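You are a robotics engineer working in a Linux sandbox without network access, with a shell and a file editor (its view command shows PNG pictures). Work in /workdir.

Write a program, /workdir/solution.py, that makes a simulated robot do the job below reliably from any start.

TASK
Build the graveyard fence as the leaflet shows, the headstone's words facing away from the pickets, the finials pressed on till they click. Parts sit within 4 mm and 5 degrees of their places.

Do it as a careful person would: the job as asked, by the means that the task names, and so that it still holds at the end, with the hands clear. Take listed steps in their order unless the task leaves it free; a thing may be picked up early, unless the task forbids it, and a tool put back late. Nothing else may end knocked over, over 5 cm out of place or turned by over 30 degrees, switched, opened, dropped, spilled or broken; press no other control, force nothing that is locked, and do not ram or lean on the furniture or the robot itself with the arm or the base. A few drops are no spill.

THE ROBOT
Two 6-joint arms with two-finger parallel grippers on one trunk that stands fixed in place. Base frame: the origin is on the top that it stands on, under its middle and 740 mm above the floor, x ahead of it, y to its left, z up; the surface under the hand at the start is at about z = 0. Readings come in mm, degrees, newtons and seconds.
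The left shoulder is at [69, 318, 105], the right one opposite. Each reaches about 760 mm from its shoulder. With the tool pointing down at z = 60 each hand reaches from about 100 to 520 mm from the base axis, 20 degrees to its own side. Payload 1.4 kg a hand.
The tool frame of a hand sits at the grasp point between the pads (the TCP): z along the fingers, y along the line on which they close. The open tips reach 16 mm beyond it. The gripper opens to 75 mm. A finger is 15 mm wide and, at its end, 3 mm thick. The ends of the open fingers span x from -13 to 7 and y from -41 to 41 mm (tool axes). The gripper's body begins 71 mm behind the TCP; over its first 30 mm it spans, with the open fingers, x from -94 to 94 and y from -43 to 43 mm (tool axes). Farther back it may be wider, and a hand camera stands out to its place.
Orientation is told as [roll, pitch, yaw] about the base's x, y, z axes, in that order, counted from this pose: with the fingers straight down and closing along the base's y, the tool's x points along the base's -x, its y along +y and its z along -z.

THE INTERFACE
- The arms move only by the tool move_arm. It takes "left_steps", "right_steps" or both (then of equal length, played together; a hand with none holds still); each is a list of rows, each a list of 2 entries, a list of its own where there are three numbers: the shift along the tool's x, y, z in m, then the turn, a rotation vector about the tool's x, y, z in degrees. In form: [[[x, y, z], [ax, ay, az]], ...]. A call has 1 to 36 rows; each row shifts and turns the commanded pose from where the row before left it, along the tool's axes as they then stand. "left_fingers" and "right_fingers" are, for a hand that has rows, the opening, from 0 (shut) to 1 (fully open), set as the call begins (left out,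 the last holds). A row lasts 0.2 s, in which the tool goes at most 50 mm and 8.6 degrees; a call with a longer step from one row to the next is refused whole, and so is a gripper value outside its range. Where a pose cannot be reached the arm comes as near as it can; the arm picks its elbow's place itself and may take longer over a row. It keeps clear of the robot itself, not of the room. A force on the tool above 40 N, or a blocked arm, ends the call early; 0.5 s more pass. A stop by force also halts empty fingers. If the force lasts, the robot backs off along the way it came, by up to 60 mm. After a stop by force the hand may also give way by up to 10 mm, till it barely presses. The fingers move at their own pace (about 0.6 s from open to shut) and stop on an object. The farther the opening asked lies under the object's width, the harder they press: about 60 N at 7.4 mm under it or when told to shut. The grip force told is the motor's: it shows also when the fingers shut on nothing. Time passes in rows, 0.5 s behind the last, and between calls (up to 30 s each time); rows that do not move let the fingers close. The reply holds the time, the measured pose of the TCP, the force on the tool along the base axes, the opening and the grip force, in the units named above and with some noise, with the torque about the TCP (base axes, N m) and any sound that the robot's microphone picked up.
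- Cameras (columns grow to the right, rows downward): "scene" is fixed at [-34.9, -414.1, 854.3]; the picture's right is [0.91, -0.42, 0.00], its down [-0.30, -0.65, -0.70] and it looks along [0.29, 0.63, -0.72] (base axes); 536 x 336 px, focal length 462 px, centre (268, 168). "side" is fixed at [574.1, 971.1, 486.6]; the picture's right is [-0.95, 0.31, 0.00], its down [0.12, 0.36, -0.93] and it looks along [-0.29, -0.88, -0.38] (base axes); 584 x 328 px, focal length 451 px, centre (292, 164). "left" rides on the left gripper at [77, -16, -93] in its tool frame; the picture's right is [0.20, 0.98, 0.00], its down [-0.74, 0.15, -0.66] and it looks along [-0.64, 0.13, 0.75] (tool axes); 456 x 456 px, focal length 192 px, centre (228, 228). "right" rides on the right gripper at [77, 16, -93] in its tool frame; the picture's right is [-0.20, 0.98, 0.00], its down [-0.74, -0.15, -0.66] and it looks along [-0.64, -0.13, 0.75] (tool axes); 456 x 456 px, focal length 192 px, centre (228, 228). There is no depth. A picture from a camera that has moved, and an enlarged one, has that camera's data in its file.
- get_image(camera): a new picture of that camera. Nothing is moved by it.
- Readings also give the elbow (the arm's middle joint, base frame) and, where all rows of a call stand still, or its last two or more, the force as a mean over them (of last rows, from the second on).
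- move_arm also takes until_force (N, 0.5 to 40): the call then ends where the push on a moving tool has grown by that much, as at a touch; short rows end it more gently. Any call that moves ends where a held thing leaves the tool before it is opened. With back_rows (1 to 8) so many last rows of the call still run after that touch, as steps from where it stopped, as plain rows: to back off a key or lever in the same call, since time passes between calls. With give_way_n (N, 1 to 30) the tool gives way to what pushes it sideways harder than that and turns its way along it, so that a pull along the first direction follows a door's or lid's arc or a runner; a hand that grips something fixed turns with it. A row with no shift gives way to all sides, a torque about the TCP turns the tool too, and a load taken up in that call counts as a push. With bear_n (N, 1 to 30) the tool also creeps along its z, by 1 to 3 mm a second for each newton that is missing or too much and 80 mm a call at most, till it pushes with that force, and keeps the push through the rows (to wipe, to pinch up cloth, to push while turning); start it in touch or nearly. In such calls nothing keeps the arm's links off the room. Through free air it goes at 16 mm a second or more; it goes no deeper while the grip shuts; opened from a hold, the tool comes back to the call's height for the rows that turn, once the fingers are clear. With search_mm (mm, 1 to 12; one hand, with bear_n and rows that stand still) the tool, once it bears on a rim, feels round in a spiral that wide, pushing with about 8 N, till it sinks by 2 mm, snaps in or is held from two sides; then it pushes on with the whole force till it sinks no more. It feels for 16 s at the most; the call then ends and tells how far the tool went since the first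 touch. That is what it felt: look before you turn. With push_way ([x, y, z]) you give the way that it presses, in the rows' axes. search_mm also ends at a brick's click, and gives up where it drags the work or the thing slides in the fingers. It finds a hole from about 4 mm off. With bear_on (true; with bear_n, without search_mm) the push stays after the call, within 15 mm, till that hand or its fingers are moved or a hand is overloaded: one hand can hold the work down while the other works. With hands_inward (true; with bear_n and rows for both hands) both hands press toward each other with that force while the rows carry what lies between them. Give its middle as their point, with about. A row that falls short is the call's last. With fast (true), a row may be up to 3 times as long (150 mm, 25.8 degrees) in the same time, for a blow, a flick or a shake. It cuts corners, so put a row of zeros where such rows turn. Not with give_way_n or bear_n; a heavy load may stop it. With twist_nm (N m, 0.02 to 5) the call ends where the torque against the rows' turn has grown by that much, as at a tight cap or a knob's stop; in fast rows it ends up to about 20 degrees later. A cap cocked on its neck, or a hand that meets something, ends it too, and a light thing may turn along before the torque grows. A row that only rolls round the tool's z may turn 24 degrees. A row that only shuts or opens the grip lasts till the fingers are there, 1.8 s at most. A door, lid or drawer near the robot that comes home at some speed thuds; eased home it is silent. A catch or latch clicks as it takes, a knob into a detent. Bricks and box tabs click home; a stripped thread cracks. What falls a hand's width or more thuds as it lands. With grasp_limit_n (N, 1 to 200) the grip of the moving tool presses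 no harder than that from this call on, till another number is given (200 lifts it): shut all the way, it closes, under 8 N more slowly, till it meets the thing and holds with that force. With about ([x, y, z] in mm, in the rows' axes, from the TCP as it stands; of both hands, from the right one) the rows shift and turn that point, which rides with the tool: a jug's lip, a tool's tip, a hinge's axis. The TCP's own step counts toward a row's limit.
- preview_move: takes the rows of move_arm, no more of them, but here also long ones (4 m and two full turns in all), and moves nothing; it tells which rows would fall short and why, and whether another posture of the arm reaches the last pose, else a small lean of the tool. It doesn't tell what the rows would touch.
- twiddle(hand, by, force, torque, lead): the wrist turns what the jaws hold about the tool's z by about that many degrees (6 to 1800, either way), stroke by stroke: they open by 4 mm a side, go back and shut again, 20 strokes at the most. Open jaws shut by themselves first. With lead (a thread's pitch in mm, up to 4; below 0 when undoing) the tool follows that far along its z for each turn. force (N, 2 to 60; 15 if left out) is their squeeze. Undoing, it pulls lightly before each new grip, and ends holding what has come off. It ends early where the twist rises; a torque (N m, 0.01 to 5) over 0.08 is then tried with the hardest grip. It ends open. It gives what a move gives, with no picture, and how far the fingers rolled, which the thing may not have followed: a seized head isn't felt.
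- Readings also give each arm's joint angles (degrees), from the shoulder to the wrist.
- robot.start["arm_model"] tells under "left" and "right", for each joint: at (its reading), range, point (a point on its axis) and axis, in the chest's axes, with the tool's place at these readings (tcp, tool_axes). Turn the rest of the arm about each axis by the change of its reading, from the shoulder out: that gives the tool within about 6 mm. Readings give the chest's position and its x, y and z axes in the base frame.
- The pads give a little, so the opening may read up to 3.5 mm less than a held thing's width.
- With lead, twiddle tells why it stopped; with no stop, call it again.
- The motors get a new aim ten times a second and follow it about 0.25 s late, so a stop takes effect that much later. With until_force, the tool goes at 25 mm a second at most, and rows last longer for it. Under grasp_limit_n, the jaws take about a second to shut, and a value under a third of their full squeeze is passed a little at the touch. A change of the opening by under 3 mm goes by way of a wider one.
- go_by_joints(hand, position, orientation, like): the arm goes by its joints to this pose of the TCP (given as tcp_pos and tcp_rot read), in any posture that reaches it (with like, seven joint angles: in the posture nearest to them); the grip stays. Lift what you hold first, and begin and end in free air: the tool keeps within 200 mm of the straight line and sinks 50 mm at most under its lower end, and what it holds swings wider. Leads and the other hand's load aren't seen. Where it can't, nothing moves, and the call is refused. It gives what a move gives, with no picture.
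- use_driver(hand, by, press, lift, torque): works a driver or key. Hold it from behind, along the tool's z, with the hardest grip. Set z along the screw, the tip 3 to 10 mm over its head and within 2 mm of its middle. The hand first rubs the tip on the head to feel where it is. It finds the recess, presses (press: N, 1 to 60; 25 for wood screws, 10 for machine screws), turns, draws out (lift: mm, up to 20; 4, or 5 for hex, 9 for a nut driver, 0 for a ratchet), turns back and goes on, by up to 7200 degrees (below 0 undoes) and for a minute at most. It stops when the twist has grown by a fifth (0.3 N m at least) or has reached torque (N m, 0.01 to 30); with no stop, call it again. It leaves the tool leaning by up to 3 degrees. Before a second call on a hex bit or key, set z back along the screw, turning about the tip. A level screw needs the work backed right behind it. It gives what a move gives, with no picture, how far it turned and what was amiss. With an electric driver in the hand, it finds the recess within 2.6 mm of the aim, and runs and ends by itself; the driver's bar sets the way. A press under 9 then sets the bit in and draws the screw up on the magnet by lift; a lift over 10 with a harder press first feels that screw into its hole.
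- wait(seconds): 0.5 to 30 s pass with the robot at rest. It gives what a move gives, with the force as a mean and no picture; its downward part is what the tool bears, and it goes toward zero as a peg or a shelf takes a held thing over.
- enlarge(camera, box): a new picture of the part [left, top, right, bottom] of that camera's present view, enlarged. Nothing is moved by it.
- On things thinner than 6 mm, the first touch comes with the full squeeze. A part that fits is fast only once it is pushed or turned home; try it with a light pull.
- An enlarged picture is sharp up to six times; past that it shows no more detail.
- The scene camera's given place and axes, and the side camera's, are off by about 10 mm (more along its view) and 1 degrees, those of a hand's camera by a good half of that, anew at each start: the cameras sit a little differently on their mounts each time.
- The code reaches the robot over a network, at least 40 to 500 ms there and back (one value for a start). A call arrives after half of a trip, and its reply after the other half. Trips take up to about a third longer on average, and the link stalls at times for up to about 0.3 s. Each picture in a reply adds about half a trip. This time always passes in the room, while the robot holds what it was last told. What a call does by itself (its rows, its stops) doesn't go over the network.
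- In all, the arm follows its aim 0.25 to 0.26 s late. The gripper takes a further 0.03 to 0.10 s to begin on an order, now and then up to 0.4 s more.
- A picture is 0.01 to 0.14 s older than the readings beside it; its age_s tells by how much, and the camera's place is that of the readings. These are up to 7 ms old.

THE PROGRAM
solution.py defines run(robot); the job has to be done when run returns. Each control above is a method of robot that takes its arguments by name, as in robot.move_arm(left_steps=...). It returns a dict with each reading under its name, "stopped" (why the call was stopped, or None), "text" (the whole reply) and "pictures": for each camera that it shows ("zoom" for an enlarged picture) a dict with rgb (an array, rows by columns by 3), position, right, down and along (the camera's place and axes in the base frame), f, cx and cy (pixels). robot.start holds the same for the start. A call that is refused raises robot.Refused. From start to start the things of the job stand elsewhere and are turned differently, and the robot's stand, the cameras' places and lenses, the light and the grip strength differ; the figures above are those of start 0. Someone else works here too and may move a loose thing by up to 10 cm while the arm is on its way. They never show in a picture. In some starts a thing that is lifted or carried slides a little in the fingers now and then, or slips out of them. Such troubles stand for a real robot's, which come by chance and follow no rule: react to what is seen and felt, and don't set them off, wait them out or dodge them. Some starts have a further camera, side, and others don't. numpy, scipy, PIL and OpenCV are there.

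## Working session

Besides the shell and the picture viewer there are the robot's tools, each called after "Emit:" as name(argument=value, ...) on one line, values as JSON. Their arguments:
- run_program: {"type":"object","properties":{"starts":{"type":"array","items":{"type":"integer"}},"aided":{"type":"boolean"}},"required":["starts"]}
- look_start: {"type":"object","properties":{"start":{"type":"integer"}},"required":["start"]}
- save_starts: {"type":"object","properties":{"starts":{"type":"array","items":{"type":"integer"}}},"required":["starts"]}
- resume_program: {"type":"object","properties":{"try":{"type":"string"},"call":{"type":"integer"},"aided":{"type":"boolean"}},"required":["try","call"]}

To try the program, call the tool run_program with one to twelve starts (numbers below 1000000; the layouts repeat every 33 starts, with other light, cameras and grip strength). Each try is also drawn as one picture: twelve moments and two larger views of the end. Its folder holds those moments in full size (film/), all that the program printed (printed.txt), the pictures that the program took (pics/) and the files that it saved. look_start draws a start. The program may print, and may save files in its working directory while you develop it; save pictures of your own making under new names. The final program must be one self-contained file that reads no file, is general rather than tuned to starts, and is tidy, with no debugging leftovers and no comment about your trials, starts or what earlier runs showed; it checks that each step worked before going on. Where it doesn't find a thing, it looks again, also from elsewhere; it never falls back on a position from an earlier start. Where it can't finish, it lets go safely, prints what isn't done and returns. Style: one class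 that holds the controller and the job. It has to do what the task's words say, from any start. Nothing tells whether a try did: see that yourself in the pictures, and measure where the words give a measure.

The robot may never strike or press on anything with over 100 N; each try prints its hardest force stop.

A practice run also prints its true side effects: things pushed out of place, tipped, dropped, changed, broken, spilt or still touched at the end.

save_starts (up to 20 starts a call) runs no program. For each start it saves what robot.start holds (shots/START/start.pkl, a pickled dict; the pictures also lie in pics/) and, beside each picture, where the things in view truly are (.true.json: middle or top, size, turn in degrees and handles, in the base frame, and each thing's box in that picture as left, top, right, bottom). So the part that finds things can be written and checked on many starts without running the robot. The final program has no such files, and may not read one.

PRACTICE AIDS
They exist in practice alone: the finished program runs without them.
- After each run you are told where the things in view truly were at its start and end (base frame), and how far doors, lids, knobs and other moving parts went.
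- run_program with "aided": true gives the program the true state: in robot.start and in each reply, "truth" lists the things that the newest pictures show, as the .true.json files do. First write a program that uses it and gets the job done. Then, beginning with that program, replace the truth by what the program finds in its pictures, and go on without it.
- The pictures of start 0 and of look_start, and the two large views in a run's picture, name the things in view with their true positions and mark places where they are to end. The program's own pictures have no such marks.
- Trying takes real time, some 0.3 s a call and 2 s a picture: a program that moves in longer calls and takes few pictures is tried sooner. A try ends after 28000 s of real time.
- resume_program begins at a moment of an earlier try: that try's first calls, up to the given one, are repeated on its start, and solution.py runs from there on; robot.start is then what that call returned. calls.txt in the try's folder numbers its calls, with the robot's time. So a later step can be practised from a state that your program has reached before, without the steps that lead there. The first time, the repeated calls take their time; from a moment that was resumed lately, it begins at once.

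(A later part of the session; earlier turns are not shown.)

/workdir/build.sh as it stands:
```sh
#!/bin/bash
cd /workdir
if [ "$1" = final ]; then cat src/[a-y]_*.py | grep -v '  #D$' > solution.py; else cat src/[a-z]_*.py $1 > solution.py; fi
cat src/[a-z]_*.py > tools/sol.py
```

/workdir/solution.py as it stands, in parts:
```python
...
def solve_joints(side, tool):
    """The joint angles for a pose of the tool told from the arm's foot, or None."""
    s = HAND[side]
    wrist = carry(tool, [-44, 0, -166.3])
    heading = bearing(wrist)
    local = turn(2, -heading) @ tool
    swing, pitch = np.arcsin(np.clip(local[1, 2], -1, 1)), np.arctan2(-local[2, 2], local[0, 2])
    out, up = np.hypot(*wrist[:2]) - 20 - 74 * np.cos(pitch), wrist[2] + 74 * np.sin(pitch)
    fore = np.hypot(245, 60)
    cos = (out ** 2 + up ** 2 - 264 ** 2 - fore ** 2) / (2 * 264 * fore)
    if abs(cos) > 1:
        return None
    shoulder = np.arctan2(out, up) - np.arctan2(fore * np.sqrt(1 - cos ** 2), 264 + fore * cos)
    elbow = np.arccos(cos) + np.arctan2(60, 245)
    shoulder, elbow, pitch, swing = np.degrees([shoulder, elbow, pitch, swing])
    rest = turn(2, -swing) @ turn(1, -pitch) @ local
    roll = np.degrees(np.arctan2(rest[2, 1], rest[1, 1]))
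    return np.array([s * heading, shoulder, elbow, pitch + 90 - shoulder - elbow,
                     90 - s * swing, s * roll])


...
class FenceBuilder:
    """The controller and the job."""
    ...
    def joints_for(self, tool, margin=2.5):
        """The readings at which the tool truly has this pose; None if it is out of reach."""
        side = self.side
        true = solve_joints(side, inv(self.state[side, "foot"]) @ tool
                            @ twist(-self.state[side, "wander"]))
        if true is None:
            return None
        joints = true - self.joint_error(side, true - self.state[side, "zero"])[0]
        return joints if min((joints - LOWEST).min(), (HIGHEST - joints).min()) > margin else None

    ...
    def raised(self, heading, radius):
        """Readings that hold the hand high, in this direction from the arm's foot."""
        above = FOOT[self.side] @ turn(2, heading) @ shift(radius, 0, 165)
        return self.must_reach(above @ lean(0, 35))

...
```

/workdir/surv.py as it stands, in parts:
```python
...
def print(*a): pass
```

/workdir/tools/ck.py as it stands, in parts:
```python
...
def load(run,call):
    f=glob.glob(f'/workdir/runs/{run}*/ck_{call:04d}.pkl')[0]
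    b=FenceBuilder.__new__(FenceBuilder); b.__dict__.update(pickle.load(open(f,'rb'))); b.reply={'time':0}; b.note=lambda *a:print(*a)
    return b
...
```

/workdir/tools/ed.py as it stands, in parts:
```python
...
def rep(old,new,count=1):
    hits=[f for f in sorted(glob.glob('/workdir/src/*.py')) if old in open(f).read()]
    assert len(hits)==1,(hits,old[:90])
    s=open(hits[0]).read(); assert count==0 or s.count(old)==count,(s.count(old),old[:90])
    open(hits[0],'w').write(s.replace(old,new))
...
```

```bash
cd /workdir && cp -r src src_v3 && cat > /tmp/t41.py <<'E'
import sys,pickle,glob
sys.path.insert(0,'/workdir')
import numpy as np
import solution as S
np.set_printoptions(precision=1,suppress=True,linewidth=200)
class R: pass
r=R(); r.start=pickle.load(open(sorted(glob.glob('/workdir/shots/*/start.pkl'))[0],'rb'))
b=S.FenceBuilder(r)
for side in ('left','right'):
    b.side=side
    for rad in (320,440,460,480,500,510,520,530,540):
        q=b.raised(85 if side=='left' else -90,rad); e=np.radians(q[2])-np.arctan2(60,245); f=np.hypot(245,60)
        print(side,rad,q,round(264+f-np.sqrt(264**2+f*f+2*264*f*np.cos(e)),1))
E
tools/py /tmp/t41.py; cat src/c_find.py
```

```text
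left 320 [-85.   -5.   79.   70.4  90.   -0. ] 81.4
left 440 [-85.   25.4  41.6  77.3  90.   -0. ] 15.2
left 460 [-85.   29.1  36.7  76.5  90.   -0. ] 10.3
left 480 [-85.   33.6  30.2  76.4  90.   -0. ] 5.3
left 500 [-85.   32.5  34.8  69.   90.    0. ] 8.7
left 510 [-85.   32.1  36.8  65.3  90.    0. ] 10.4
left 520 [-85.   37.7  26.9  69.6  90.    0. ] 3.4
left 530 [-85.   36.9  29.8  65.5  90.    0. ] 5.0
left 540 [-85.   36.5  32.1  61.6  90.    0. ] 6.6
right 320 [-90.   -5.   79.   70.4  90.    0. ] 81.4
right 440 [-90.   25.4  41.6  77.3  90.    0. ] 15.2
right 460 [-90.   29.1  36.7  76.5  90.   -0. ] 10.3
right 480 [-90.   33.6  30.2  76.4  90.   -0. ] 5.3
right 500 [-90.   32.5  34.8  69.   90.   -0. ] 8.7
right 510 [-90.   32.1  36.8  65.3  90.   -0. ] 10.4
right 520 [-90.   37.7  26.9  69.6  90.   -0. ] 3.4
right 530 [-90.   36.9  29.8  65.5  90.    0. ] 5.0
right 540 [-90.   36.5  32.1  61.6  90.    0. ] 6.6
    # ------------------------------------------------------------ finding things

    def likeness(self, picture, kind, place, moves, pitch):
        """How much a picture looks like a shape at a pose, for each of these shifts of it."""
        eye = picture["eye"]
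        view = inv(eye) @ place
        rows = facing(kind, inv(view)[:3, 3])
        rows = rows[self.random.permutation(len(rows))[:100]]
        rows = rows[~hidden(carry(place, rows[:, POINT]), eye[:3, 3], kind, place, -0.3)][:70]
        if len(rows) < 10:
            return np.zeros(len(moves))
        blur = float(np.clip(round(0.9 * pitch * picture["f"] / max(view[2, 3], 50)) / 2, 1, 4))
        points = (np.array(carry(view, rows[:, POINT]).T[:, None], np.float32, order="C")
                  + np.array((moves @ eye[:3, :3]).T[:, :, None], np.float32, order="C"))
        return agreement(picture, np.moveaxis(points, 0, -1), trace(picture, view, rows)[1],
                         rows[:, TONE], blur)

    def sweep(self, picture, kind, rests, cells):
        """The poses on the table, near these cells, where a picture looks most like a shape."""
        radius, found = np.linalg.norm(SHAPES[kind]["high"] - SHAPES[kind]["middle"]), []
        pitch = np.clip(radius / 22, 2.5, 10)
        size = np.clip(2 * radius, 50, picture["eye"][2, 3] / 4)
        moves = lattice(*[np.arange(-size / 2, size / 2, pitch)] * 2, [0])
        for x, y in np.unique((cells[:, :2] / size).round(), axis=0) * size:
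            for rest, period in rests:
                count = max(1, round(np.radians(period) * radius / (1.8 * pitch)))
                for heading in np.arange(count) * period / count:
                    place = shift(x, y) @ turn(2, heading) @ rest
                    if kind != "leaflet" or place[0, 0] > 0.8:  # a leaflet faces the robot
                        scores = self.likeness(picture, kind, place, moves, pitch)
                        found.append((scores.max(), shift(*moves[scores.argmax()]) @ place))
        return best_first(found)

    def crowded(self, kind, place, room, ignore=()):
        """Whether a shape at this pose would come nearer than room to something that stands."""
        points = carry(place, np.vstack([SHAPES[kind]["skin"], SHAPES[kind]["middle"]]))[None]
        return any(gap(points, *body)[0] < room for name, body in self.bodies().items()
                   if name not in ignore and name in (*self.things, *SHOULDERS, "mast"))

    def rate(self, picture, name, place):
        """How clearly a picture shows a thing near this pose, and at which pose."""
        state, before = dict(self.state), self.doubt.copy()
        self.put(name, place, self.first_doubt(name, place))
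        share, count = self.fit([picture], [name]).get(name, (0, 1))
        mark, rows = 0, self.outlines(picture, [name]).get(name)
        view, place = inv(self.eye(picture["camera"])) @ self.state[name], self.state[name]
        if rows is not None:
            match = agreement(picture, carry(view, rows[:, POINT]), trace(picture, view, rows)[1],
                              rows[:, TONE], float(np.clip(round(picture["f"] / view[2, 3]), 1, 2)))
            mark = (share + match) / 2 - 1 / np.sqrt(count)
            self.rated.append((name, round(float(mark), 2), round(float(match), 2), round(float(share), 2), int(count), *self.state[name][:2, 3].round().astype(int).tolist()))  #D
        del self.things[name]
        self.state.update(state)
        self.doubt = np.pad(before, (0, len(self.doubt) - len(before)))
        return mark, place

    @staticmethod
    def first_doubt(name, place):
        """The doubt about a thing that has just been spotted at this pose."""
        if name.startswith("leaflet"):
            return 12, 12, 4, 1, 2, 4
        if place[2, 2] < 0.99:
            return FALLEN
        return IN_SOCKET if name.startswith(("tall", "short")) else ON_TABLE

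    def admit(self, picture, name, place):
        """Enters a thing near this pose if a close-up bears it out, and tells whether it did."""
        kind, bar = name.split()[0], CLEAR
        if kind in GRIPS:
            frame = np.r_[SHAPES[kind]["skin"], lattice(*[(-40, 40)] * 2, (0, 50))]
            picture = self.snap(picture["camera"], carry(place, frame))
        guesses = [place]
        if place[2, 2] < 0.5:  # lying down, it may be the other way round
            guesses.append(place @ shift(z=SHAPES[kind]["high"][2]) @ turn(0, 180))
        mark, place = best_first([self.rate(picture, name, guess) for guess in guesses])[0]
        if kind in LOOKALIKE and sum(LOOKALIKE[kind] == k for k in self.things.values()) < 2:
            bar = max(bar, self.rate(picture, LOOKALIKE[kind], place)[0] + 0.08)
        self.note("   close", *self.rated[-2:]); self.rated.clear()  #D
        if mark > bar:
            self.put(name, place, self.first_doubt(name, place))
            self.fit([picture], [name])
            self.note("found", name, picture["camera"], round(mark, 2), self.middle(name), self.state[name][:3, 2] * 100)  #D
        return mark > bar

    def detect(self, picture, names, cells=TABLE):
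        """Looks in one picture for missing things that stand as they are laid out. Till an arm is
        calibrated, the robot's own place is too unsure to rule out a find beside it."""
        cells = cells[in_frame(picture, carry(inv(picture["eye"]), cells), 0)]
        unsure = [] if self.calibrated else [*SHOULDERS, "mast"]
        for kind in dict.fromkeys(name.split()[0] for name in names if name not in self.things):
            wanted = [n for n in names if n.split()[0] == kind and n not in self.things]
            unlike = [name for name in self.things if self.things[name] != kind]
            rests = [] if kind in LOOKALIKE else RESTS[kind][:1]
            guesses = (place for score, place in self.sweep(picture, kind, rests, cells)
                       if score > 0.25 and place[0, 3] > -65
                       and not self.crowded(kind, place, -4, unsure)
                       and self.shows(picture["camera"], carry(place, SHAPES[kind]["skin"])))
            guesses = list(islice(guesses, 12)) + self.sockets(kind)
            rated, refuted = [self.rate(picture, wanted[0], place) for place in guesses], []
            self.note("   rated", kind, sorted([r[1:] for r in self.rated if r[1] > 0.35], key=lambda r: -r[0])[:4]); self.rated.clear()  #D
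            for mark, place in best_first(rated):
                if (not wanted or mark < LIKELY or self.crowded(kind, place, -3, unlike + unsure)
                        or sum(np.linalg.norm(place[:3, 3] - at) < 12 for at in refuted) > 1):
                    continue
                if self.admit(picture, wanted[0], place):
                    wanted.pop(0)
                else:
                    refuted.append(place[:3, 3])

    def find_leaflets(self, picture):
        """Looks for the leaflet in each half of the table's far side, so as to keep clear of it.
        Only the scene camera is sure to face the printed side."""
        for name, strip in STRIPS.items():
            if name not in self.things and picture["camera"] == "scene":
                found = self.sweep(picture, "leaflet", RESTS["leaflet"], carry(strip, STRIP))
                guesses = [place for score, place in found if score > 0.25
                           and place[0, 3] > 400 and abs(place[1, 3] - strip[1, 3]) < 330]
                rated = [self.rate(picture, name, place) for place in guesses[:8]]
                for _, place in best_first(rated)[:1]:
                    self.admit(picture, name, place)

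    def sockets(self, kind):
        """The poses in which the block, the holder or the fence itself may keep such a part."""
        out = [self.seat(name) for name in self.seats
               if name.split()[0] == kind and name in self.last_seen and name not in self.things]
        if kind in ("tall", "short") and "block" in self.things:
            out += [self.state["block"] @ shift(x, y, 6) for x, y in SOCKETS]
        if kind == "stone" and "holder" in self.things:
            out.append(self.state["holder"] @ shift(z=6))
        return out

    def lookout(self, cells, face=UP):
        """Joint angles from which the hand's camera sees the most of these cells, best first;
        face is the normal of the surface that they lie in."""
        foot, found = self.state[self.side, "foot"][:3, 3], []
        bodies = {name: body for name, body in self.bodies().items() if name[0] != self.side}
        lowest = max(150, self.floor() + 30)
        for spread in np.linspace(0, 1, 600):  # the easy postures are tried first
            target = cells[self.random.integers(len(cells))]
            heading = bearing(target - foot) + self.random.normal(0, 40 + 60 * spread)
            tilt, height, slant = self.random.uniform((0, lowest, 5 - 10 * spread), (35, 290, 30))
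            ahead = (height + 75 - target[2]) * np.tan(np.radians(tilt + slant)) - 77 - 1.3 * tilt
            joints = self.joints_for(shift(*target[:2], height) @ turn(2, heading) @ shift(-ahead)
                                     @ lean(0, tilt), 5)
            if len(found) == 40:
                break
            if joints is not None and self.room(joints[None], 75, (), 63)[0] > 30:
                eye = self.frames(self.side, joints)[6] @ self.state[self.side, "mount"]
                seen = self.in_sight(self.lens[self.side], cells,
                                     {**bodies, **self.arm_bodies(self.side, joints)}, eye=eye)
                sight = cells - eye[:3, 3]
                seen &= (np.linalg.norm(sight, axis=1) < 450) & (np.abs(unit(sight) @ face) > 0.35)
                found.append((seen.mean() - effort(joints - self.joints[self.side]) / 2000,
                              joints, seen))
        return [(joints, seen) for _, joints, seen in best_first(found) if seen.any()]

    def hand_views(self, cells, count, face=UP):
        """Pictures from the hand, taken from one place after another till the cells are covered."""
        for _ in range(count):
            for joints, seen in self.lookout(cells, face)[:5] if len(cells) else ():
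                if self.travel([joints], 75):
                    cells = cells[~seen]
                    yield self.snap(self.side)
                    break

    def views(self, cells, count, face=UP):
        """Pictures of these cells, each with its share of them: the fixed cameras' come first."""
        tiles = ((cells - cells.min(0)) // 340) @ [1, 10, 0]
        for camera in self.fixed:
            eye = self.eye(camera)
            shown = (in_frame(self.lens[camera], carry(inv(eye), cells))
                     & (np.abs(unit(cells - eye[:3, 3]) @ face) > 0.2))
            for tile in np.unique(tiles):
                part = cells[(tiles == tile) & shown]
                if len(part):
                    yield self.snap(camera, np.r_[part, part + [0, 0, 70]]), part
        for picture in self.hand_views(cells, count, face):
            near = np.linalg.norm(cells - self.eye(self.side)[:3, 3], axis=1) < 520
            yield picture, cells[near]

    def search(self, names, cells=TABLE, count=8):
        """Looks for those of these things that are missing, till all are found."""
        views = self.views(cells, count)
        while not all(name in self.things for name in names):
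            picture, part = next(views, (None, None))
            if picture is None:
                return False
            self.orient(picture)
            self.detect(picture, names, part)
        return True

    def unexplained(self, picture):
        """A picture with all that is known blanked out; of the things on which a part may come
        to lie, only the edges."""
        eye, (width, height), bodies = picture["eye"], picture["size"], self.bodies()
        rows, columns = np.arange(1, height, 3), np.arange(1, width, 3)
        rays = (lattice(rows, columns)[:, ::-1] - [picture["cx"], picture["cy"]]) / picture["f"]
        far, mask = carry(eye, 2000 * np.c_[rays, np.ones(len(rays))]), np.ones(len(rays), np.uint8)
        for name, (kind, place) in bodies.items():
            if kind not in BEARERS and name != (picture["camera"], "camera"):
                mask[hidden(far, eye[:3, 3], kind, place, 10 if kind == "leaflet" else 3)] = 0
        mask = cv2.resize(mask.reshape(len(rows), -1), (width, height))
        for name, edges in self.outlines(picture, self.landmarks()).items():
            points = carry(inv(eye) @ bodies[name][1], edges[:, POINT])
            for pixel, depth in zip(project(picture, points).round().astype(int), points[:, 2]):
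                cv2.circle(mask, pixel.tolist(), max(2, round(3 * picture["f"] / depth)), 0, -1)
        return dict(picture, mask=mask > 0, fields={})

    def leads(self, picture, name, cells):
        """The poses at which a picture seems to show a part that may have fallen. A guess that
        lies inside something is raised toward the camera."""
        kind, eye, guesses = name.split()[0], picture["eye"], []
        cells = cells[in_frame(picture, carry(inv(eye), cells), 0)]
        for score, place in self.sweep(self.unexplained(picture), kind, RESTS[kind], cells)[:12]:
            rises = np.outer(np.arange(0, 100, 4), unit(eye[:3, 3] - place[:3, 3]))
            free = (shift(*rise) @ place for rise in rises if score > 0.25)
            guesses += islice((at for at in free if not self.crowded(kind, at, -3, SHOULDERS)), 1)
        out = []
        for mark, place in best_first([self.rate(picture, name, place) for place in guesses]):
            middle = carry(place, SHAPES[kind]["middle"][None, None])
            if mark > LIKELY and all(gap(middle, kind, other)[0] > 0 for other in out):
                out.append(place)
                self.note("   lead", picture["camera"], round(float(mark), 2), middle[0, 0], place[:3, 2] * 100)  #D
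        return out[:2]

    def triangulate(self, pictures, kind, lead, frame):
        """The pose that two pictures agree on, of those that look like the lead in the first.
        The frame has its z along the first line of sight, and the part's length in its yz plane."""
        moves = lattice([0], span(30, 2.5), span(25, 2.5)) @ frame[:3, :3].T
        skin, found = SHAPES[kind]["skin"][::4], []
        for depth, angle in product((0, -50, -100, -150), span(120, 4)):
            place = frame @ shift(z=depth) @ turn(0, angle) @ inv(frame) @ lead
            one, other = (self.likeness(picture, kind, place, moves, 2.5) for picture in pictures)
            points = carry(place, skin) + moves[:, None]
            moved = np.linalg.norm(points - carry(lead, skin), axis=2).mean(1)
            scores = ((np.minimum(one, other) + one + other) / 3 - (points[..., 2].min(1) < -3)
                      - np.minimum(moved / 150, 0.06 + moved / 2000))
            best = scores.argmax()
            found.append((scores[best], lead if moved[best] < 4 else shift(*moves[best]) @ place))
        self.note("   both", pictures[1]["camera"], [(round(float(s), 2), carry(p, SHAPES[kind]["middle"]).round(), (p[:3, 2] * 100).round()) for s, p in best_first(found)[:1]])  #D
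        return next((place for score, place in best_first(found)[:30]
                     if score > 0.15 and not self.crowded(kind, place, -4, SHOULDERS)), None)

    def track(self, name, cells=TABLE, count=8):
        """Looks for a part that may lie anyhow. One picture leaves open how far off and how steep
        it is; a second one from elsewhere settles that."""
        kind = name.split()[0]
        body = SHAPES[kind]
        for first, part in self.views(cells, count):
            self.orient(first)
            self.detect(first, [name], part[:0])
            if name in self.things:
                return True
            blanked = self.unexplained(first)
            for lead in self.leads(first, name, part):
                middle = carry(lead, body["middle"])
                sight = unit(middle - first["eye"][:3, 3])
                face = unit(np.cross(lead[:3, np.argmax(body["high"] - body["low"])], sight))
                frame = pose(np.c_[face, np.cross(sight, face), sight], middle)
                points = np.concatenate([carry(lead, body["skin"][::5]) - k * sight
                                         for k in (0, 20, 50, 110)])
                for second, _ in self.views(points, 2, face):
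                    self.orient(second)
                    place = self.triangulate([blanked, self.unexplained(second)], kind, lead, frame)
                    if place is not None and self.admit(second, name, place):
                        return True
        return False

    def read_words(self):
        """Turns the headstone's frame so that its words lie on the side of -x."""
        patch = lattice([7.5], span(19, 1), np.arange(28, 60))
        beside = carry(self.state["stone"], lattice((-9, 9), (-28, 28), (20, 60)))
        for picture, _ in self.views(beside, 3, self.state["stone"][:3, 0]):
            self.loosen("stone", NUDGED)
            share = self.orient(picture).get("stone", [0])[0]
            sight = unit(carry(inv(self.state["stone"]), picture["eye"][:3, 3]) - [0, 0, 44])
            points = carry(self.state["stone"], patch * [np.sign(sight[0]), 1, 1])
            others = {name: body for name, body in self.bodies().items() if name != "stone"}
            if share > 0.6 and abs(sight[0]) > 0.2 and self.in_sight(picture, points, others).all():
                pixels = project(picture, carry(inv(picture["eye"]), points))[None]
                dark, usual = np.percentile(sample(picture["layers"], pixels)[..., 0], (6, 70))
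                lettered, blank = dark < 0.8 * usual, dark > 0.9 * usual
                self.note("words", picture["camera"], sight, round(dark / usual, 2))  #D
                if lettered or blank:
                    if lettered == (sight[0] > 0):
                        self.put("stone", self.state["stone"] @ turn(2, 180), NUDGED)
                    self.words_known = True
                    return
        self.forget("stone")
        raise RuntimeError("the headstone's words can't be seen")

    def survey(self):
        """Finds the kit, and brings the cameras and the working arm into line with it."""
        for self.side in ("right", "left"):
            self.park()
        self.begin_estimate()
        for side in HAND:
            self.calibrate_mount(self.lens[side])
        for camera in self.fixed:
            picture = self.snap(camera)
            self.orient(picture)
            self.detect(picture, LARGE)
            self.find_leaflets(picture)
        if not self.search(["base", "block"]):
            raise RuntimeError("the base or the picket block was not found")
        cells = np.concatenate([self.around(self.middle("block"), 70) + z * UP for z in (0, 105)])
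        self.search(PICKETS, cells, 0)
        self.anchor()
        self.calibrate_arm()
        self.state["right", "foot"] = self.bodies()["mast"][1] @ FOOT["right"]
        self.park()
        for camera in self.fixed:
            picture = self.snap(camera)
            self.orient(picture)
            self.find_leaflets(picture)
        if not self.search(PICKETS, cells):
            raise RuntimeError("the pickets can't be told apart")
        self.park()
        self.search(LARGE + FINIALS)
        if self.things.pop("filled-holder", None):
            self.put("holder", self.state["filled-holder"], NUDGED)
            self.put("stone", self.state["filled-holder"] @ shift(z=6), NUDGED)
        return True

    def anchor(self):
        """From here on all is told relative to the base, which is set level. The other things and
        the fixed cameras are to be measured anew."""
        for name in self.landmarks():
            place = self.state[name]
            if name not in PICKETS:
                place = shift(*place[:3, 3]) @ turn(2, bearing(place[:, 0]))
            self.put(name, place, np.multiply(self.first_doubt(name, place), name != "base"))
        for camera in self.fixed:
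            self.declare(camera, self.state[camera], CAMERA_DOUBT)

    def calibrate_arm(self):
        """Looks at the base from the hand, which tells the filter the arm's errors."""
        good = 0
        for y in (-110, 130, 0) * 3:
            cells = self.around(carry(self.state["base"], [0, y, 0]), 130)
            for picture in self.hand_views(cells, 1):
                share, count = firmness(self.orient(picture, least=FIRM))
                good += share > FIRM and count > 150
            if good == 3:
                self.calibrated.add(self.side)
                return
        raise RuntimeError(f"the {self.side} hand's camera does not find the base")

    @staticmethod
    def around(point, radius):
        """The table's cells near a point."""
        return TABLE[np.linalg.norm(TABLE[:, :2] - point[:2], axis=1) < radius]
```

```bash
cd /workdir && sed -n 1,95p src/b_state.py; sed -n 330,445p src/b_state.py; wc -l tools/t17.py; head -30 tools/t17.py; nproc
```

```text
# ---------------------------------------------------------------- the kit

# The ways a thing can rest on the table, each with the turn after which it looks the same again.
# The first is how it is laid out; pickets and headstone are laid out in their holders.
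RESTS = {
    "base": [(shift(), 360)],
    "block": [(shift(), 90)],
    "filled-holder": [(shift(), 180)],
    "leaflet": [(shift(), 360)],
    "tall": [(shift(-82, 0, 7.8) @ turn(1, 87.1), 360)],
    "short": [(shift(-67, 0, 7.8) @ turn(1, 87.1), 360)],
    "finial": [(shift(), 0), (shift(-22, 0, 13.5) @ turn(1, 97), 360)],
    "stone": [(shift(), 180), (shift(-38, 0, 7) @ turn(1, 90), 360),
              (shift(0, 38, 28) @ turn(0, 90), 360)],
    "rail": [(shift(), 180)],
}
LARGE = ["base", "block", "filled-holder", "rail"]
PICKETS = ["tall 0", "tall 1", "short 0", "short 1"]
FINIALS = ["finial 0", "finial 1", "finial 2", "finial 3"]
HOUSED = ["stone", *PICKETS]
PARTS = [*HOUSED, "rail", *FINIALS]


def grips(points, pad, headings, tilts, best, width, openings, cants=(0,), cost=0):
    """Ways to hold a part: the tool's pose on it, a cost, the width held and the opening. The
    first point and the first opening are the best ones. A hand that is short of room may come
    canted to one side; the closing pads then tip the part into line."""
    choices = product(points, headings, tilts, openings, cants)
    return [{"pose": shift(*point) @ lean(heading, tilt) @ inv(shift(*pad)),
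             "cant": shift(*pad) @ turn(0, cant) @ inv(shift(*pad)),
             "width": width, "opening": opening,
             "cost": cost + abs(tilt - best) / 5 + (openings[0] - opening) / 4 + abs(cant) / 2.5
             + np.linalg.norm(np.subtract(point, points[0])) / 10}
            for point, heading, tilt, opening, cant in choices]


def pinches(heights, pad, headings, width, openings, cost, cants=(0,)):
    """Fingertip grips for a part that lies on its side, with the hand either way round."""
    return [grip for best in (90, -90)
            for grip in grips([(0, 0, z) for z in heights], (0, 0, pad), headings,
                              best + span(35, 11.5), best, width, openings, cants, cost)]


PICKET_GRIPS = (grips([(0, 0, 119)], (-2, 0, 4), [0], (25, 35, 45), 40, 16, [42])
                + pinches((72, 116, 45, 20), 11, [0], 16, (42, 28), 3))
GRIPS = {
    "stone": grips([(0, 0, 54)], (-2, 0, 3), (-90, 90), (-15, 0, 15, 30, 45), 15, 14, [40])
    + grips([(0, 0, 50)], (-2, 0, 8), (-90, 90), (-75, -60, -45, 60), 15, 14, [40], cost=3)
    + pinches((40, 50, 22), 11.5, (0, 180), 56, [75], 4)
    + pinches([40], 14, (0, 180), 56, [70], 9, (0, -8, 8)),
    "tall": PICKET_GRIPS,
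    "short": PICKET_GRIPS,
    "rail": grips([(0, y, 8) for y in (0, -30, 30, -60, 60, -90, 90, -108, 108)], (0, 0, 10.5),
                  [90], (-10, 0, 8, 14, 20, 28), 10, 32, (58, 45)),
    "finial": grips([(0, 0, 12)], (0, 0, 8), [0], (-20, -10, 0, 10, 18, 26, 34, 45), 24, 23,
                    (46, 35))
    + grips([(0, 0, 16)], (0, 0, 7), [0], (-10, 0, 10, 20), 20, 23, [39], (-16, -8, 8, 16))
    + grips([(0, 0, 28)], (-1, 0, 7), [0], (45, 55), -5, 20.4, (46, 35))
    + grips([(0, 0, 14)], (0, 0, 12), [0], (30, 40, 50), 20, 23, [34], cost=8)
    + pinches([10], 8, [0], 23, [46], 7) + pinches([10], 11.5, [0], 23, [35], 11),
}
SYMMETRY = {"stone": 360, "tall": 15, "short": 15, "rail": 180, "finial": 15}  # turns that fit too
ENTRY = {"stone": 13.5, "tall": 32, "short": 32, "rail": 67, "finial": 14}  # how far each goes in
PROBE = {"stone": 0.3, "tall": 1.3, "short": 1.3, "rail": 1.3, "finial": 1.1}  # step of a new aim
EASY = {"stone": 5, "tall": 5, "short": 5, "rail": 0, "finial": 16}  # score of a plan with room
RISE, HOVER = 55, 22  # the straight way above a part, and above the mouth of a seat
RELEASE = 16  # how far the fingers open to let go
FIXTURES = ("base", "block", "holder", "filled-holder")  # fastened to the table
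BEARERS = ("base", "block", "holder", "rail", "shoulder")  # a fallen part may lie on these
LOOKALIKE = {"tall": "short", "short": "tall"}
TABLE = lattice(np.arange(-20, 641, 20), np.arange(-300, 701, 20), [15])  # where things are sought
STRIPS = {"leaflet 0": shift(y=250), "leaflet 1": shift(y=-450)}  # the table's far side, by halves
STRIP = lattice(np.arange(460, 701, 20), span(300, 20), [15])
UP = np.array([0, 0, 1.0])

# Keeping clear.
TRAVEL_ROOM = 18
MARGINS, SELF_MARGIN = {"leaflet": 6, "mast": 3}, 3  # further room, and room for the own arm
HEIGHT = {"left": 63, "right": 105}  # above the loose things on each arm's side
PARKING = {"left": (135, 110, 85, 60), "right": (-60, -90, -120)}  # headings from the arm's foot
SHOULDERS = [(side, "shoulder") for side in HAND]

# Judging pictures.
LIKELY, CLEAR = 0.47, 0.62  # marks from which a find is looked at closely, and believed
FIRM, LOST = 0.72, 0.5  # shares of the fixtures' outlines: a camera rightly and wrongly placed
PRESENT, EXACT = 0.55, 0.78  # shares of a thing's outline: it is there, and fit to steer by

# Doubts: standard deviations of a shift and a turn, or of the six joints.
CAMERA_DOUBT = (8, 8, 18, 0.8, 0.8, 0.8)
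ARM_DOUBTS = {"foot": (22, 22, 5, 1, 1, 1.5), "zero": (1.3, 1.3, 1.3, 2.6, 1.8, 2.4),
              "sag": (0, 2, 3, 5, 5, 0), "gain": (0.003, 0.01, 0.01, 0.005, 0.005, 0.002)}
PLAY = np.array([0.15, 0.08, 0.06, 0.1, 0.15, 0.2])  # slack in the joints
WANDER = np.array([0.7, 0.7, 0.7, 0.15, 0.15, 0.15])  # error of the tool that goes with posture
ON_TABLE = (4, 4, 0.2, 0.1, 0.1, 4)  # a thing just found standing on the table
IN_SOCKET = (2, 2, 0.3, 2, 2, 1)  # a picket just found standing, perhaps with a lean
            for picture, edges, first_eye in zip(pictures, shown, first_eyes):
                eye = self.eye(picture["camera"])
                for name, rows in edges.items():
                    if not limit and name not in seed:
                        continue
                    view = inv(eye) @ bodies[name][1]
                    pixels, normals = trace(picture, view, rows)
                    local = carry(view, rows[:, POINT])
                    scale = picture["f"] / local[:, 2:]
                    slope = np.c_[normals, -(normals * local[:, :2]).sum(1) / local[:, 2]]
                    slope = scale * slope @ eye[:3, :3].T
                    slope = np.c_[slope, np.cross(carry(eye, local), slope)]
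                    link = sways[name] - sways[picture["camera"]]
                    grain = max(1.0, 0.4 * float(np.median(scale)))
                    if limit:
                        unsure = (slope @ (link @ self.doubt @ link.T) * slope).sum(1).mean()
                        reach = np.clip(3 * np.sqrt(abs(unsure)), 2.5 * grain, limit * grain)
                        off, power = nearest_edges(picture, pixels, normals, rows[:, TONE], reach)
                        trust = np.minimum(power / 0.08, 1) / (1 + (3 * off / reach) ** 2)
                        hits = (power > 0) & (np.abs(off) < grain)
                        tally[name] = tally.get(name, 0) + np.array([hits.sum(), len(rows)])
                    else:
                        guess = trace(picture, inv(first_eye) @ seed[name], rows)[0]
                        off, trust = ((guess - pixels) * normals).sum(1), np.ones(len(rows))
                    trust = trust / (0.8 * grain) ** 2 / max(1, len(rows) / 150)
                    weight += link.T @ (slope.T * trust @ slope) @ link
                    pull += link.T @ (slope.T @ (trust * off))
            doubt = np.linalg.solve(np.eye(size) + self.doubt @ weight, self.doubt)
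            step = doubt @ (pull + weight @ step)
            for name, at in self.index.items():
                value = prior[name]
                self.state[name] = value + step[at] if value.ndim == 1 else value @ twist(step[at])
        self.doubt = (doubt + doubt.T) / 2
        return {name: (hits / count, count) for name, (hits, count) in tally.items()}

    def landmarks(self):
        """The things by which a camera finds its place, the base first."""
        return sorted(name for name, kind in self.things.items() if kind != "leaflet")

    def absorb(self, pictures, names=None, seed=None, least=LOST, doubtful=()):
        """Fits these things (or all), leaving out those that are not where they were thought.
        With less than the least share of the fixtures' outlines found, nothing is taken in."""
        names = self.landmarks() if names is None else names
        state, doubt = dict(self.state), self.doubt.copy()
        marks = self.fit(pictures, names, seed)
        share, count = firmness(marks)
        guides = set(self.things) - {"base", self.held, *doubtful}
        good = [name for name in marks if (share > least or count < 100)
                and marks[name][0] > (EXACT if name in guides else PRESENT)]
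        if len(good) < len(marks):
            self.state, self.doubt = state, doubt
            if good:
                marks.update(self.fit(pictures, good, seed))
        for picture in pictures:
            picture["eye"] = self.eye(picture["camera"])
        self.show(pictures, marks)  #D
        return marks

    def align(self, pictures, names, pivot, steps, blur=2.0):
        """A seed for fit: of the given steps about a pivot, the one that lays these bodies
        together best on the pictures' edges."""
        moves, bodies = pivot @ twist(steps) @ inv(pivot), self.bodies()
        scores = -0.03 * np.linalg.norm(steps / (np.abs(steps).max(0) + 1e-9), axis=1)
        for picture in pictures:
            back = inv(self.eye(picture["camera"]))
            rows = [np.c_[carry(bodies[name][1], edges[:, POINT]),
                          trace(picture, back @ bodies[name][1], edges)[1], edges[:, TONE]]
                    for name, edges in self.outlines(picture, names).items()]
            if rows:
                rows = self.random.permutation(np.concatenate(rows))[:200]
                scores += min(1, len(rows) / 60) * np.concatenate([
                    agreement(picture, carry(batch, rows[:, :3]), rows[:, 3:5], rows[:, 5], blur)
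                    for batch in np.array_split(back @ moves, len(moves) // 2000 + 1)])
        return {name: moves[scores.argmax()] @ bodies[name][1] for name in names}

    def calibrate_mount(self, picture):
        """Finds how a hand's camera sits, from the outline of the open fingers."""
        side = picture["camera"]
        fingers = [(side, "finger+"), (side, "finger-")]
        steps = lattice(span(11, 1), span(11, 1), span(26, 2), [0], [0], [0])
        self.absorb([picture], fingers, self.align([picture], fingers, self.eye(side), steps))

    def sighting(self, picture, names, aside):
        """A seed for fit from a search over the camera's pose, as wide as that is in doubt."""
        link = (self.sway(picture["camera"]) - self.sway(names[0]))[3:]
        unsure = np.degrees(np.sqrt(np.trace(link @ self.doubt @ link.T)))
        if unsure < 0.9:
            return None
        step, across = np.degrees(2.7 / picture["f"]), span(aside, max(20, aside / 2))
        pan, roll = span(min(2.5 * unsure, 15 * step), step), span(min(1.5 * unsure, 7.5), 2.5)
        steps = lattice(across, across, span(min(4 * unsure, 24), 12), pan, pan, roll)
        return self.align([picture], names, self.eye(picture["camera"]), steps)

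    def orient(self, picture, doubtful=(), least=LOST):
        """Takes in a picture whose camera may be far from where it is thought to be. Where the
        fixtures don't fit, the camera is doubted more and sought more widely."""
        names = [name for name in self.landmarks() if name != self.held and name not in doubtful]
        if not names:
            return {}
        state, doubt, outcomes = dict(self.state), self.doubt.copy(), []
        for aside, bonus, enough in ((0, 0.12, FIRM), (20, 0, least), (60, 0, least)):
            marks = self.absorb([picture], names, self.sighting(picture, names, aside), least)
            share, count = firmness(marks)
            outcomes.append((share * min(1, count / 100) + bonus, marks, self.state, self.doubt))
            if share > enough or count < 100:
                break
            self.state, self.doubt = dict(state), doubt.copy()
            self.mistrust(picture["camera"])
        if len(outcomes) > 1: self.note("WIDE", picture["camera"], [round(float(firmness(o[1])[0]), 2) for o in outcomes], count)  #D
        _, marks, self.state, self.doubt = best_first(outcomes)[0]
        picture["eye"] = self.eye(picture["camera"])
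        return marks

44 tools/t17.py
"""offline: whole job with ideal sensing, random joint errors"""
from t9 import *
import sol
sol.print=lambda *a:0
def trial(s,seed):
    rng=np.random.default_rng([s,seed]); b=world(s)
    if not all(n in b.things for n in PARTS): b=world(s+33)
    log=[]; low=[]
    for side in HAND:
        b.state[side,'zero']=rng.normal(0,1.3,6)*[1,2,1.2,1.9,1.5,1.6]; b.state[side,'sag']=np.zeros(6)
        b.joints[side]=b.command[side]=b.parking[side]
    if 'leaflet 0' in b.things: b.state['leaflet 0']=shift(*rng.normal([-8,5],6))@b.state['leaflet 0']
    if seed%2:   # someone moves a loose thing
        n=str(rng.choice(['rail','rail']+FINIALS))
        for _ in range(200):
            P=shift(*(unit(rng.normal(size=2))*rng.uniform(40,100)))@b.state[n]
            if P[0,3]>20 and gap(carry(P,SHAPES[b.things[n]]['skin'])[None],'guard',shift(60,300))[0]>8 and not b.crowded(b.things[n],P,8,(n,)): b.state[n]=P; log.append(f'mv {n}{P[:2,3].round()}'); break
    b.calibrated=set(HAND); b.words_known=True
    def note(*a):
        if a[0]=='MISHAP':
            log.append('!'+str(a[1]))
            if os.environ.get('STOP'):
                pickle.dump({k:v for k,v in b.__dict__.items() if not callable(v) and k not in('robot','reply')},open(f'/tmp/stop_{s}_{seed}.pkl','wb')); sys.exit()
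        if a[0]==' RELOCATE': log.append(f'R {a[1]} {a[2][0]}{a[3]}')
        if a[0]==' plans' and a[2] and a[2][0][0]<-12: log.append(f'{a[1]}:{a[2][0][0]}')
    b.note=note; b.checkpoint=lambda n:0
    def go(q,opening=None):
        b.joints[b.side]=b.command[b.side]=np.array(q)
        if opening: b.width[b.side]=opening
    b.play=lambda path,opening=None: go(path[-1],opening)
2
```

```bash
cd /workdir && cat tools/ed.py | head -30; cat > /tmp/e1.py <<'E'
from ed import *
rep('''    """The joint angles for a pose of the tool told from the arm's foot, or None."""''',
'''    """The joint angles for a pose of the tool told from the arm's foot. For a pose that is too
    far or too near, the elbow comes out straight or folded, which is beyond its range."""''')
rep('''    cos = (out ** 2 + up ** 2 - 264 ** 2 - fore ** 2) / (2 * 264 * fore)
    if abs(cos) > 1:
        return None
''','''    cos = np.clip((out ** 2 + up ** 2 - 264 ** 2 - fore ** 2) / (2 * 264 * fore), -1, 1)
''')
rep('''        if true is None:
            return None
''','')
E
tools/py /tmp/e1.py; ./build.sh; grep -n "def solve_joints" -A12 solution.py
```

```text
import glob
def rep(old,new,count=1):
    hits=[f for f in sorted(glob.glob('/workdir/src/*.py')) if old in open(f).read()]
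    assert len(hits)==1,(hits,old[:90])
    s=open(hits[0]).read(); assert count==0 or s.count(old)==count,(s.count(old),old[:90])
    open(hits[0],'w').write(s.replace(old,new))
def method(name,new):
    """replace a whole method"""
    import re
    for f in sorted(glob.glob('/workdir/src/[b-y]*.py')):
        s=open(f).read();m=re.search(r'^    def '+name+r'\(.*?(?=^    def |^    # ----|^    @|^def |\Z)',s,re.S|re.M)
        if m:
            tail='\n\n\n' if s[m.end():].startswith('def ') else '\n\n'
            open(f,'w').write(s[:m.start()]+(new.strip('\n')+tail if new.strip() else '')+s[m.end():]);return
    raise KeyError(name)
302:def solve_joints(side, tool):
303-    """The joint angles for a pose of the tool told from the arm's foot. For a pose that is too
304-    far or too near, the elbow comes out straight or folded, which is beyond its range."""
305-    s = HAND[side]
306-    wrist = carry(tool, [-44, 0, -166.3])
307-    heading = bearing(wrist)
308-    local = turn(2, -heading) @ tool
309-    swing, pitch = np.arcsin(np.clip(local[1, 2], -1, 1)), np.arctan2(-local[2, 2], local[0, 2])
310-    out, up = np.hypot(*wrist[:2]) - 20 - 74 * np.cos(pitch), wrist[2] + 74 * np.sin(pitch)
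311-    fore = np.hypot(245, 60)
312-    cos = np.clip((out ** 2 + up ** 2 - 264 ** 2 - fore ** 2) / (2 * 264 * fore), -1, 1)
313-    shoulder = np.arctan2(out, up) - np.arctan2(fore * np.sqrt(1 - cos ** 2), 264 + fore * cos)
314-    elbow = np.arccos(cos) + np.arctan2(60, 245)
```

Emit:
save_starts(starts=[623])

```text
shots/623: start.pkl, pics/000_scene.true.json, pics/000_right.true.json, pics/000_left.true.json, pics/000_side.true.json
```

Emit:
run_program(starts=[623])

```text
start 623: the program ran to its end; ended at 823 s after 449 calls; force stops 0; side effects: none; picture: runs/040_start623/film.png
truly, at the start (base frame, mm): short picket middle [222.0, 453.0, 74.0], turned -90.0 degrees; tall picket middle [278.0, 453.0, 89.0], turned -90.0 degrees; tall picket middle [278.0, 397.0, 89.0], turned -90.0 degrees; short picket middle [222.0, 397.0, 74.0], turned -90.0 degrees; fence cross rail middle [325.0, 237.0, 6.0], turned -88.0 degrees; small headstone middle [330.0, 15.0, 44.0], turned -90.0 degrees; finial middle [413.0, 66.0, 24.0], turned -175.0 degrees; finial middle [401.0, 298.0, 24.0], turned 28.0 degrees; finial middle [146.0, 170.0, 24.0], turned -136.0 degrees; finial middle [168.0, 72.0, 24.0], turned 92.0 degrees; bat body middle [257.0, -335.0, 42.0], turned -180.0 degrees; bat leaflet middle [614.0, -335.0, 133.0], turned -90.0 degrees; bat head middle [312.0, -123.0, 25.0], turned -150.0 degrees; right bat wing middle [234.0, -176.0, 8.0], turned 180.0 degrees
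truly, at the end (base frame, mm): short picket middle [256.0, 310.0, 80.0], turned -163.0 degrees; tall picket middle [256.0, 250.0, 95.0], turned -121.0 degrees; tall picket middle [256.0, 190.0, 95.0], turned -152.0 degrees; short picket middle [256.0, 130.0, 80.0], turned 166.0 degrees; fence cross rail middle [256.0, 219.0, 116.0], turned -90.0 degrees; small headstone middle [216.0, 220.0, 50.0], turned -90.0 degrees; finial middle [256.0, 250.0, 187.0], turned -147.0 degrees; finial middle [256.0, 190.0, 187.0], turned 38.0 degrees; finial middle [256.0, 310.0, 157.0], turned -10.0 degrees; finial middle [256.0, 130.0, 157.0], turned 136.0 degrees
The fence is built.
```

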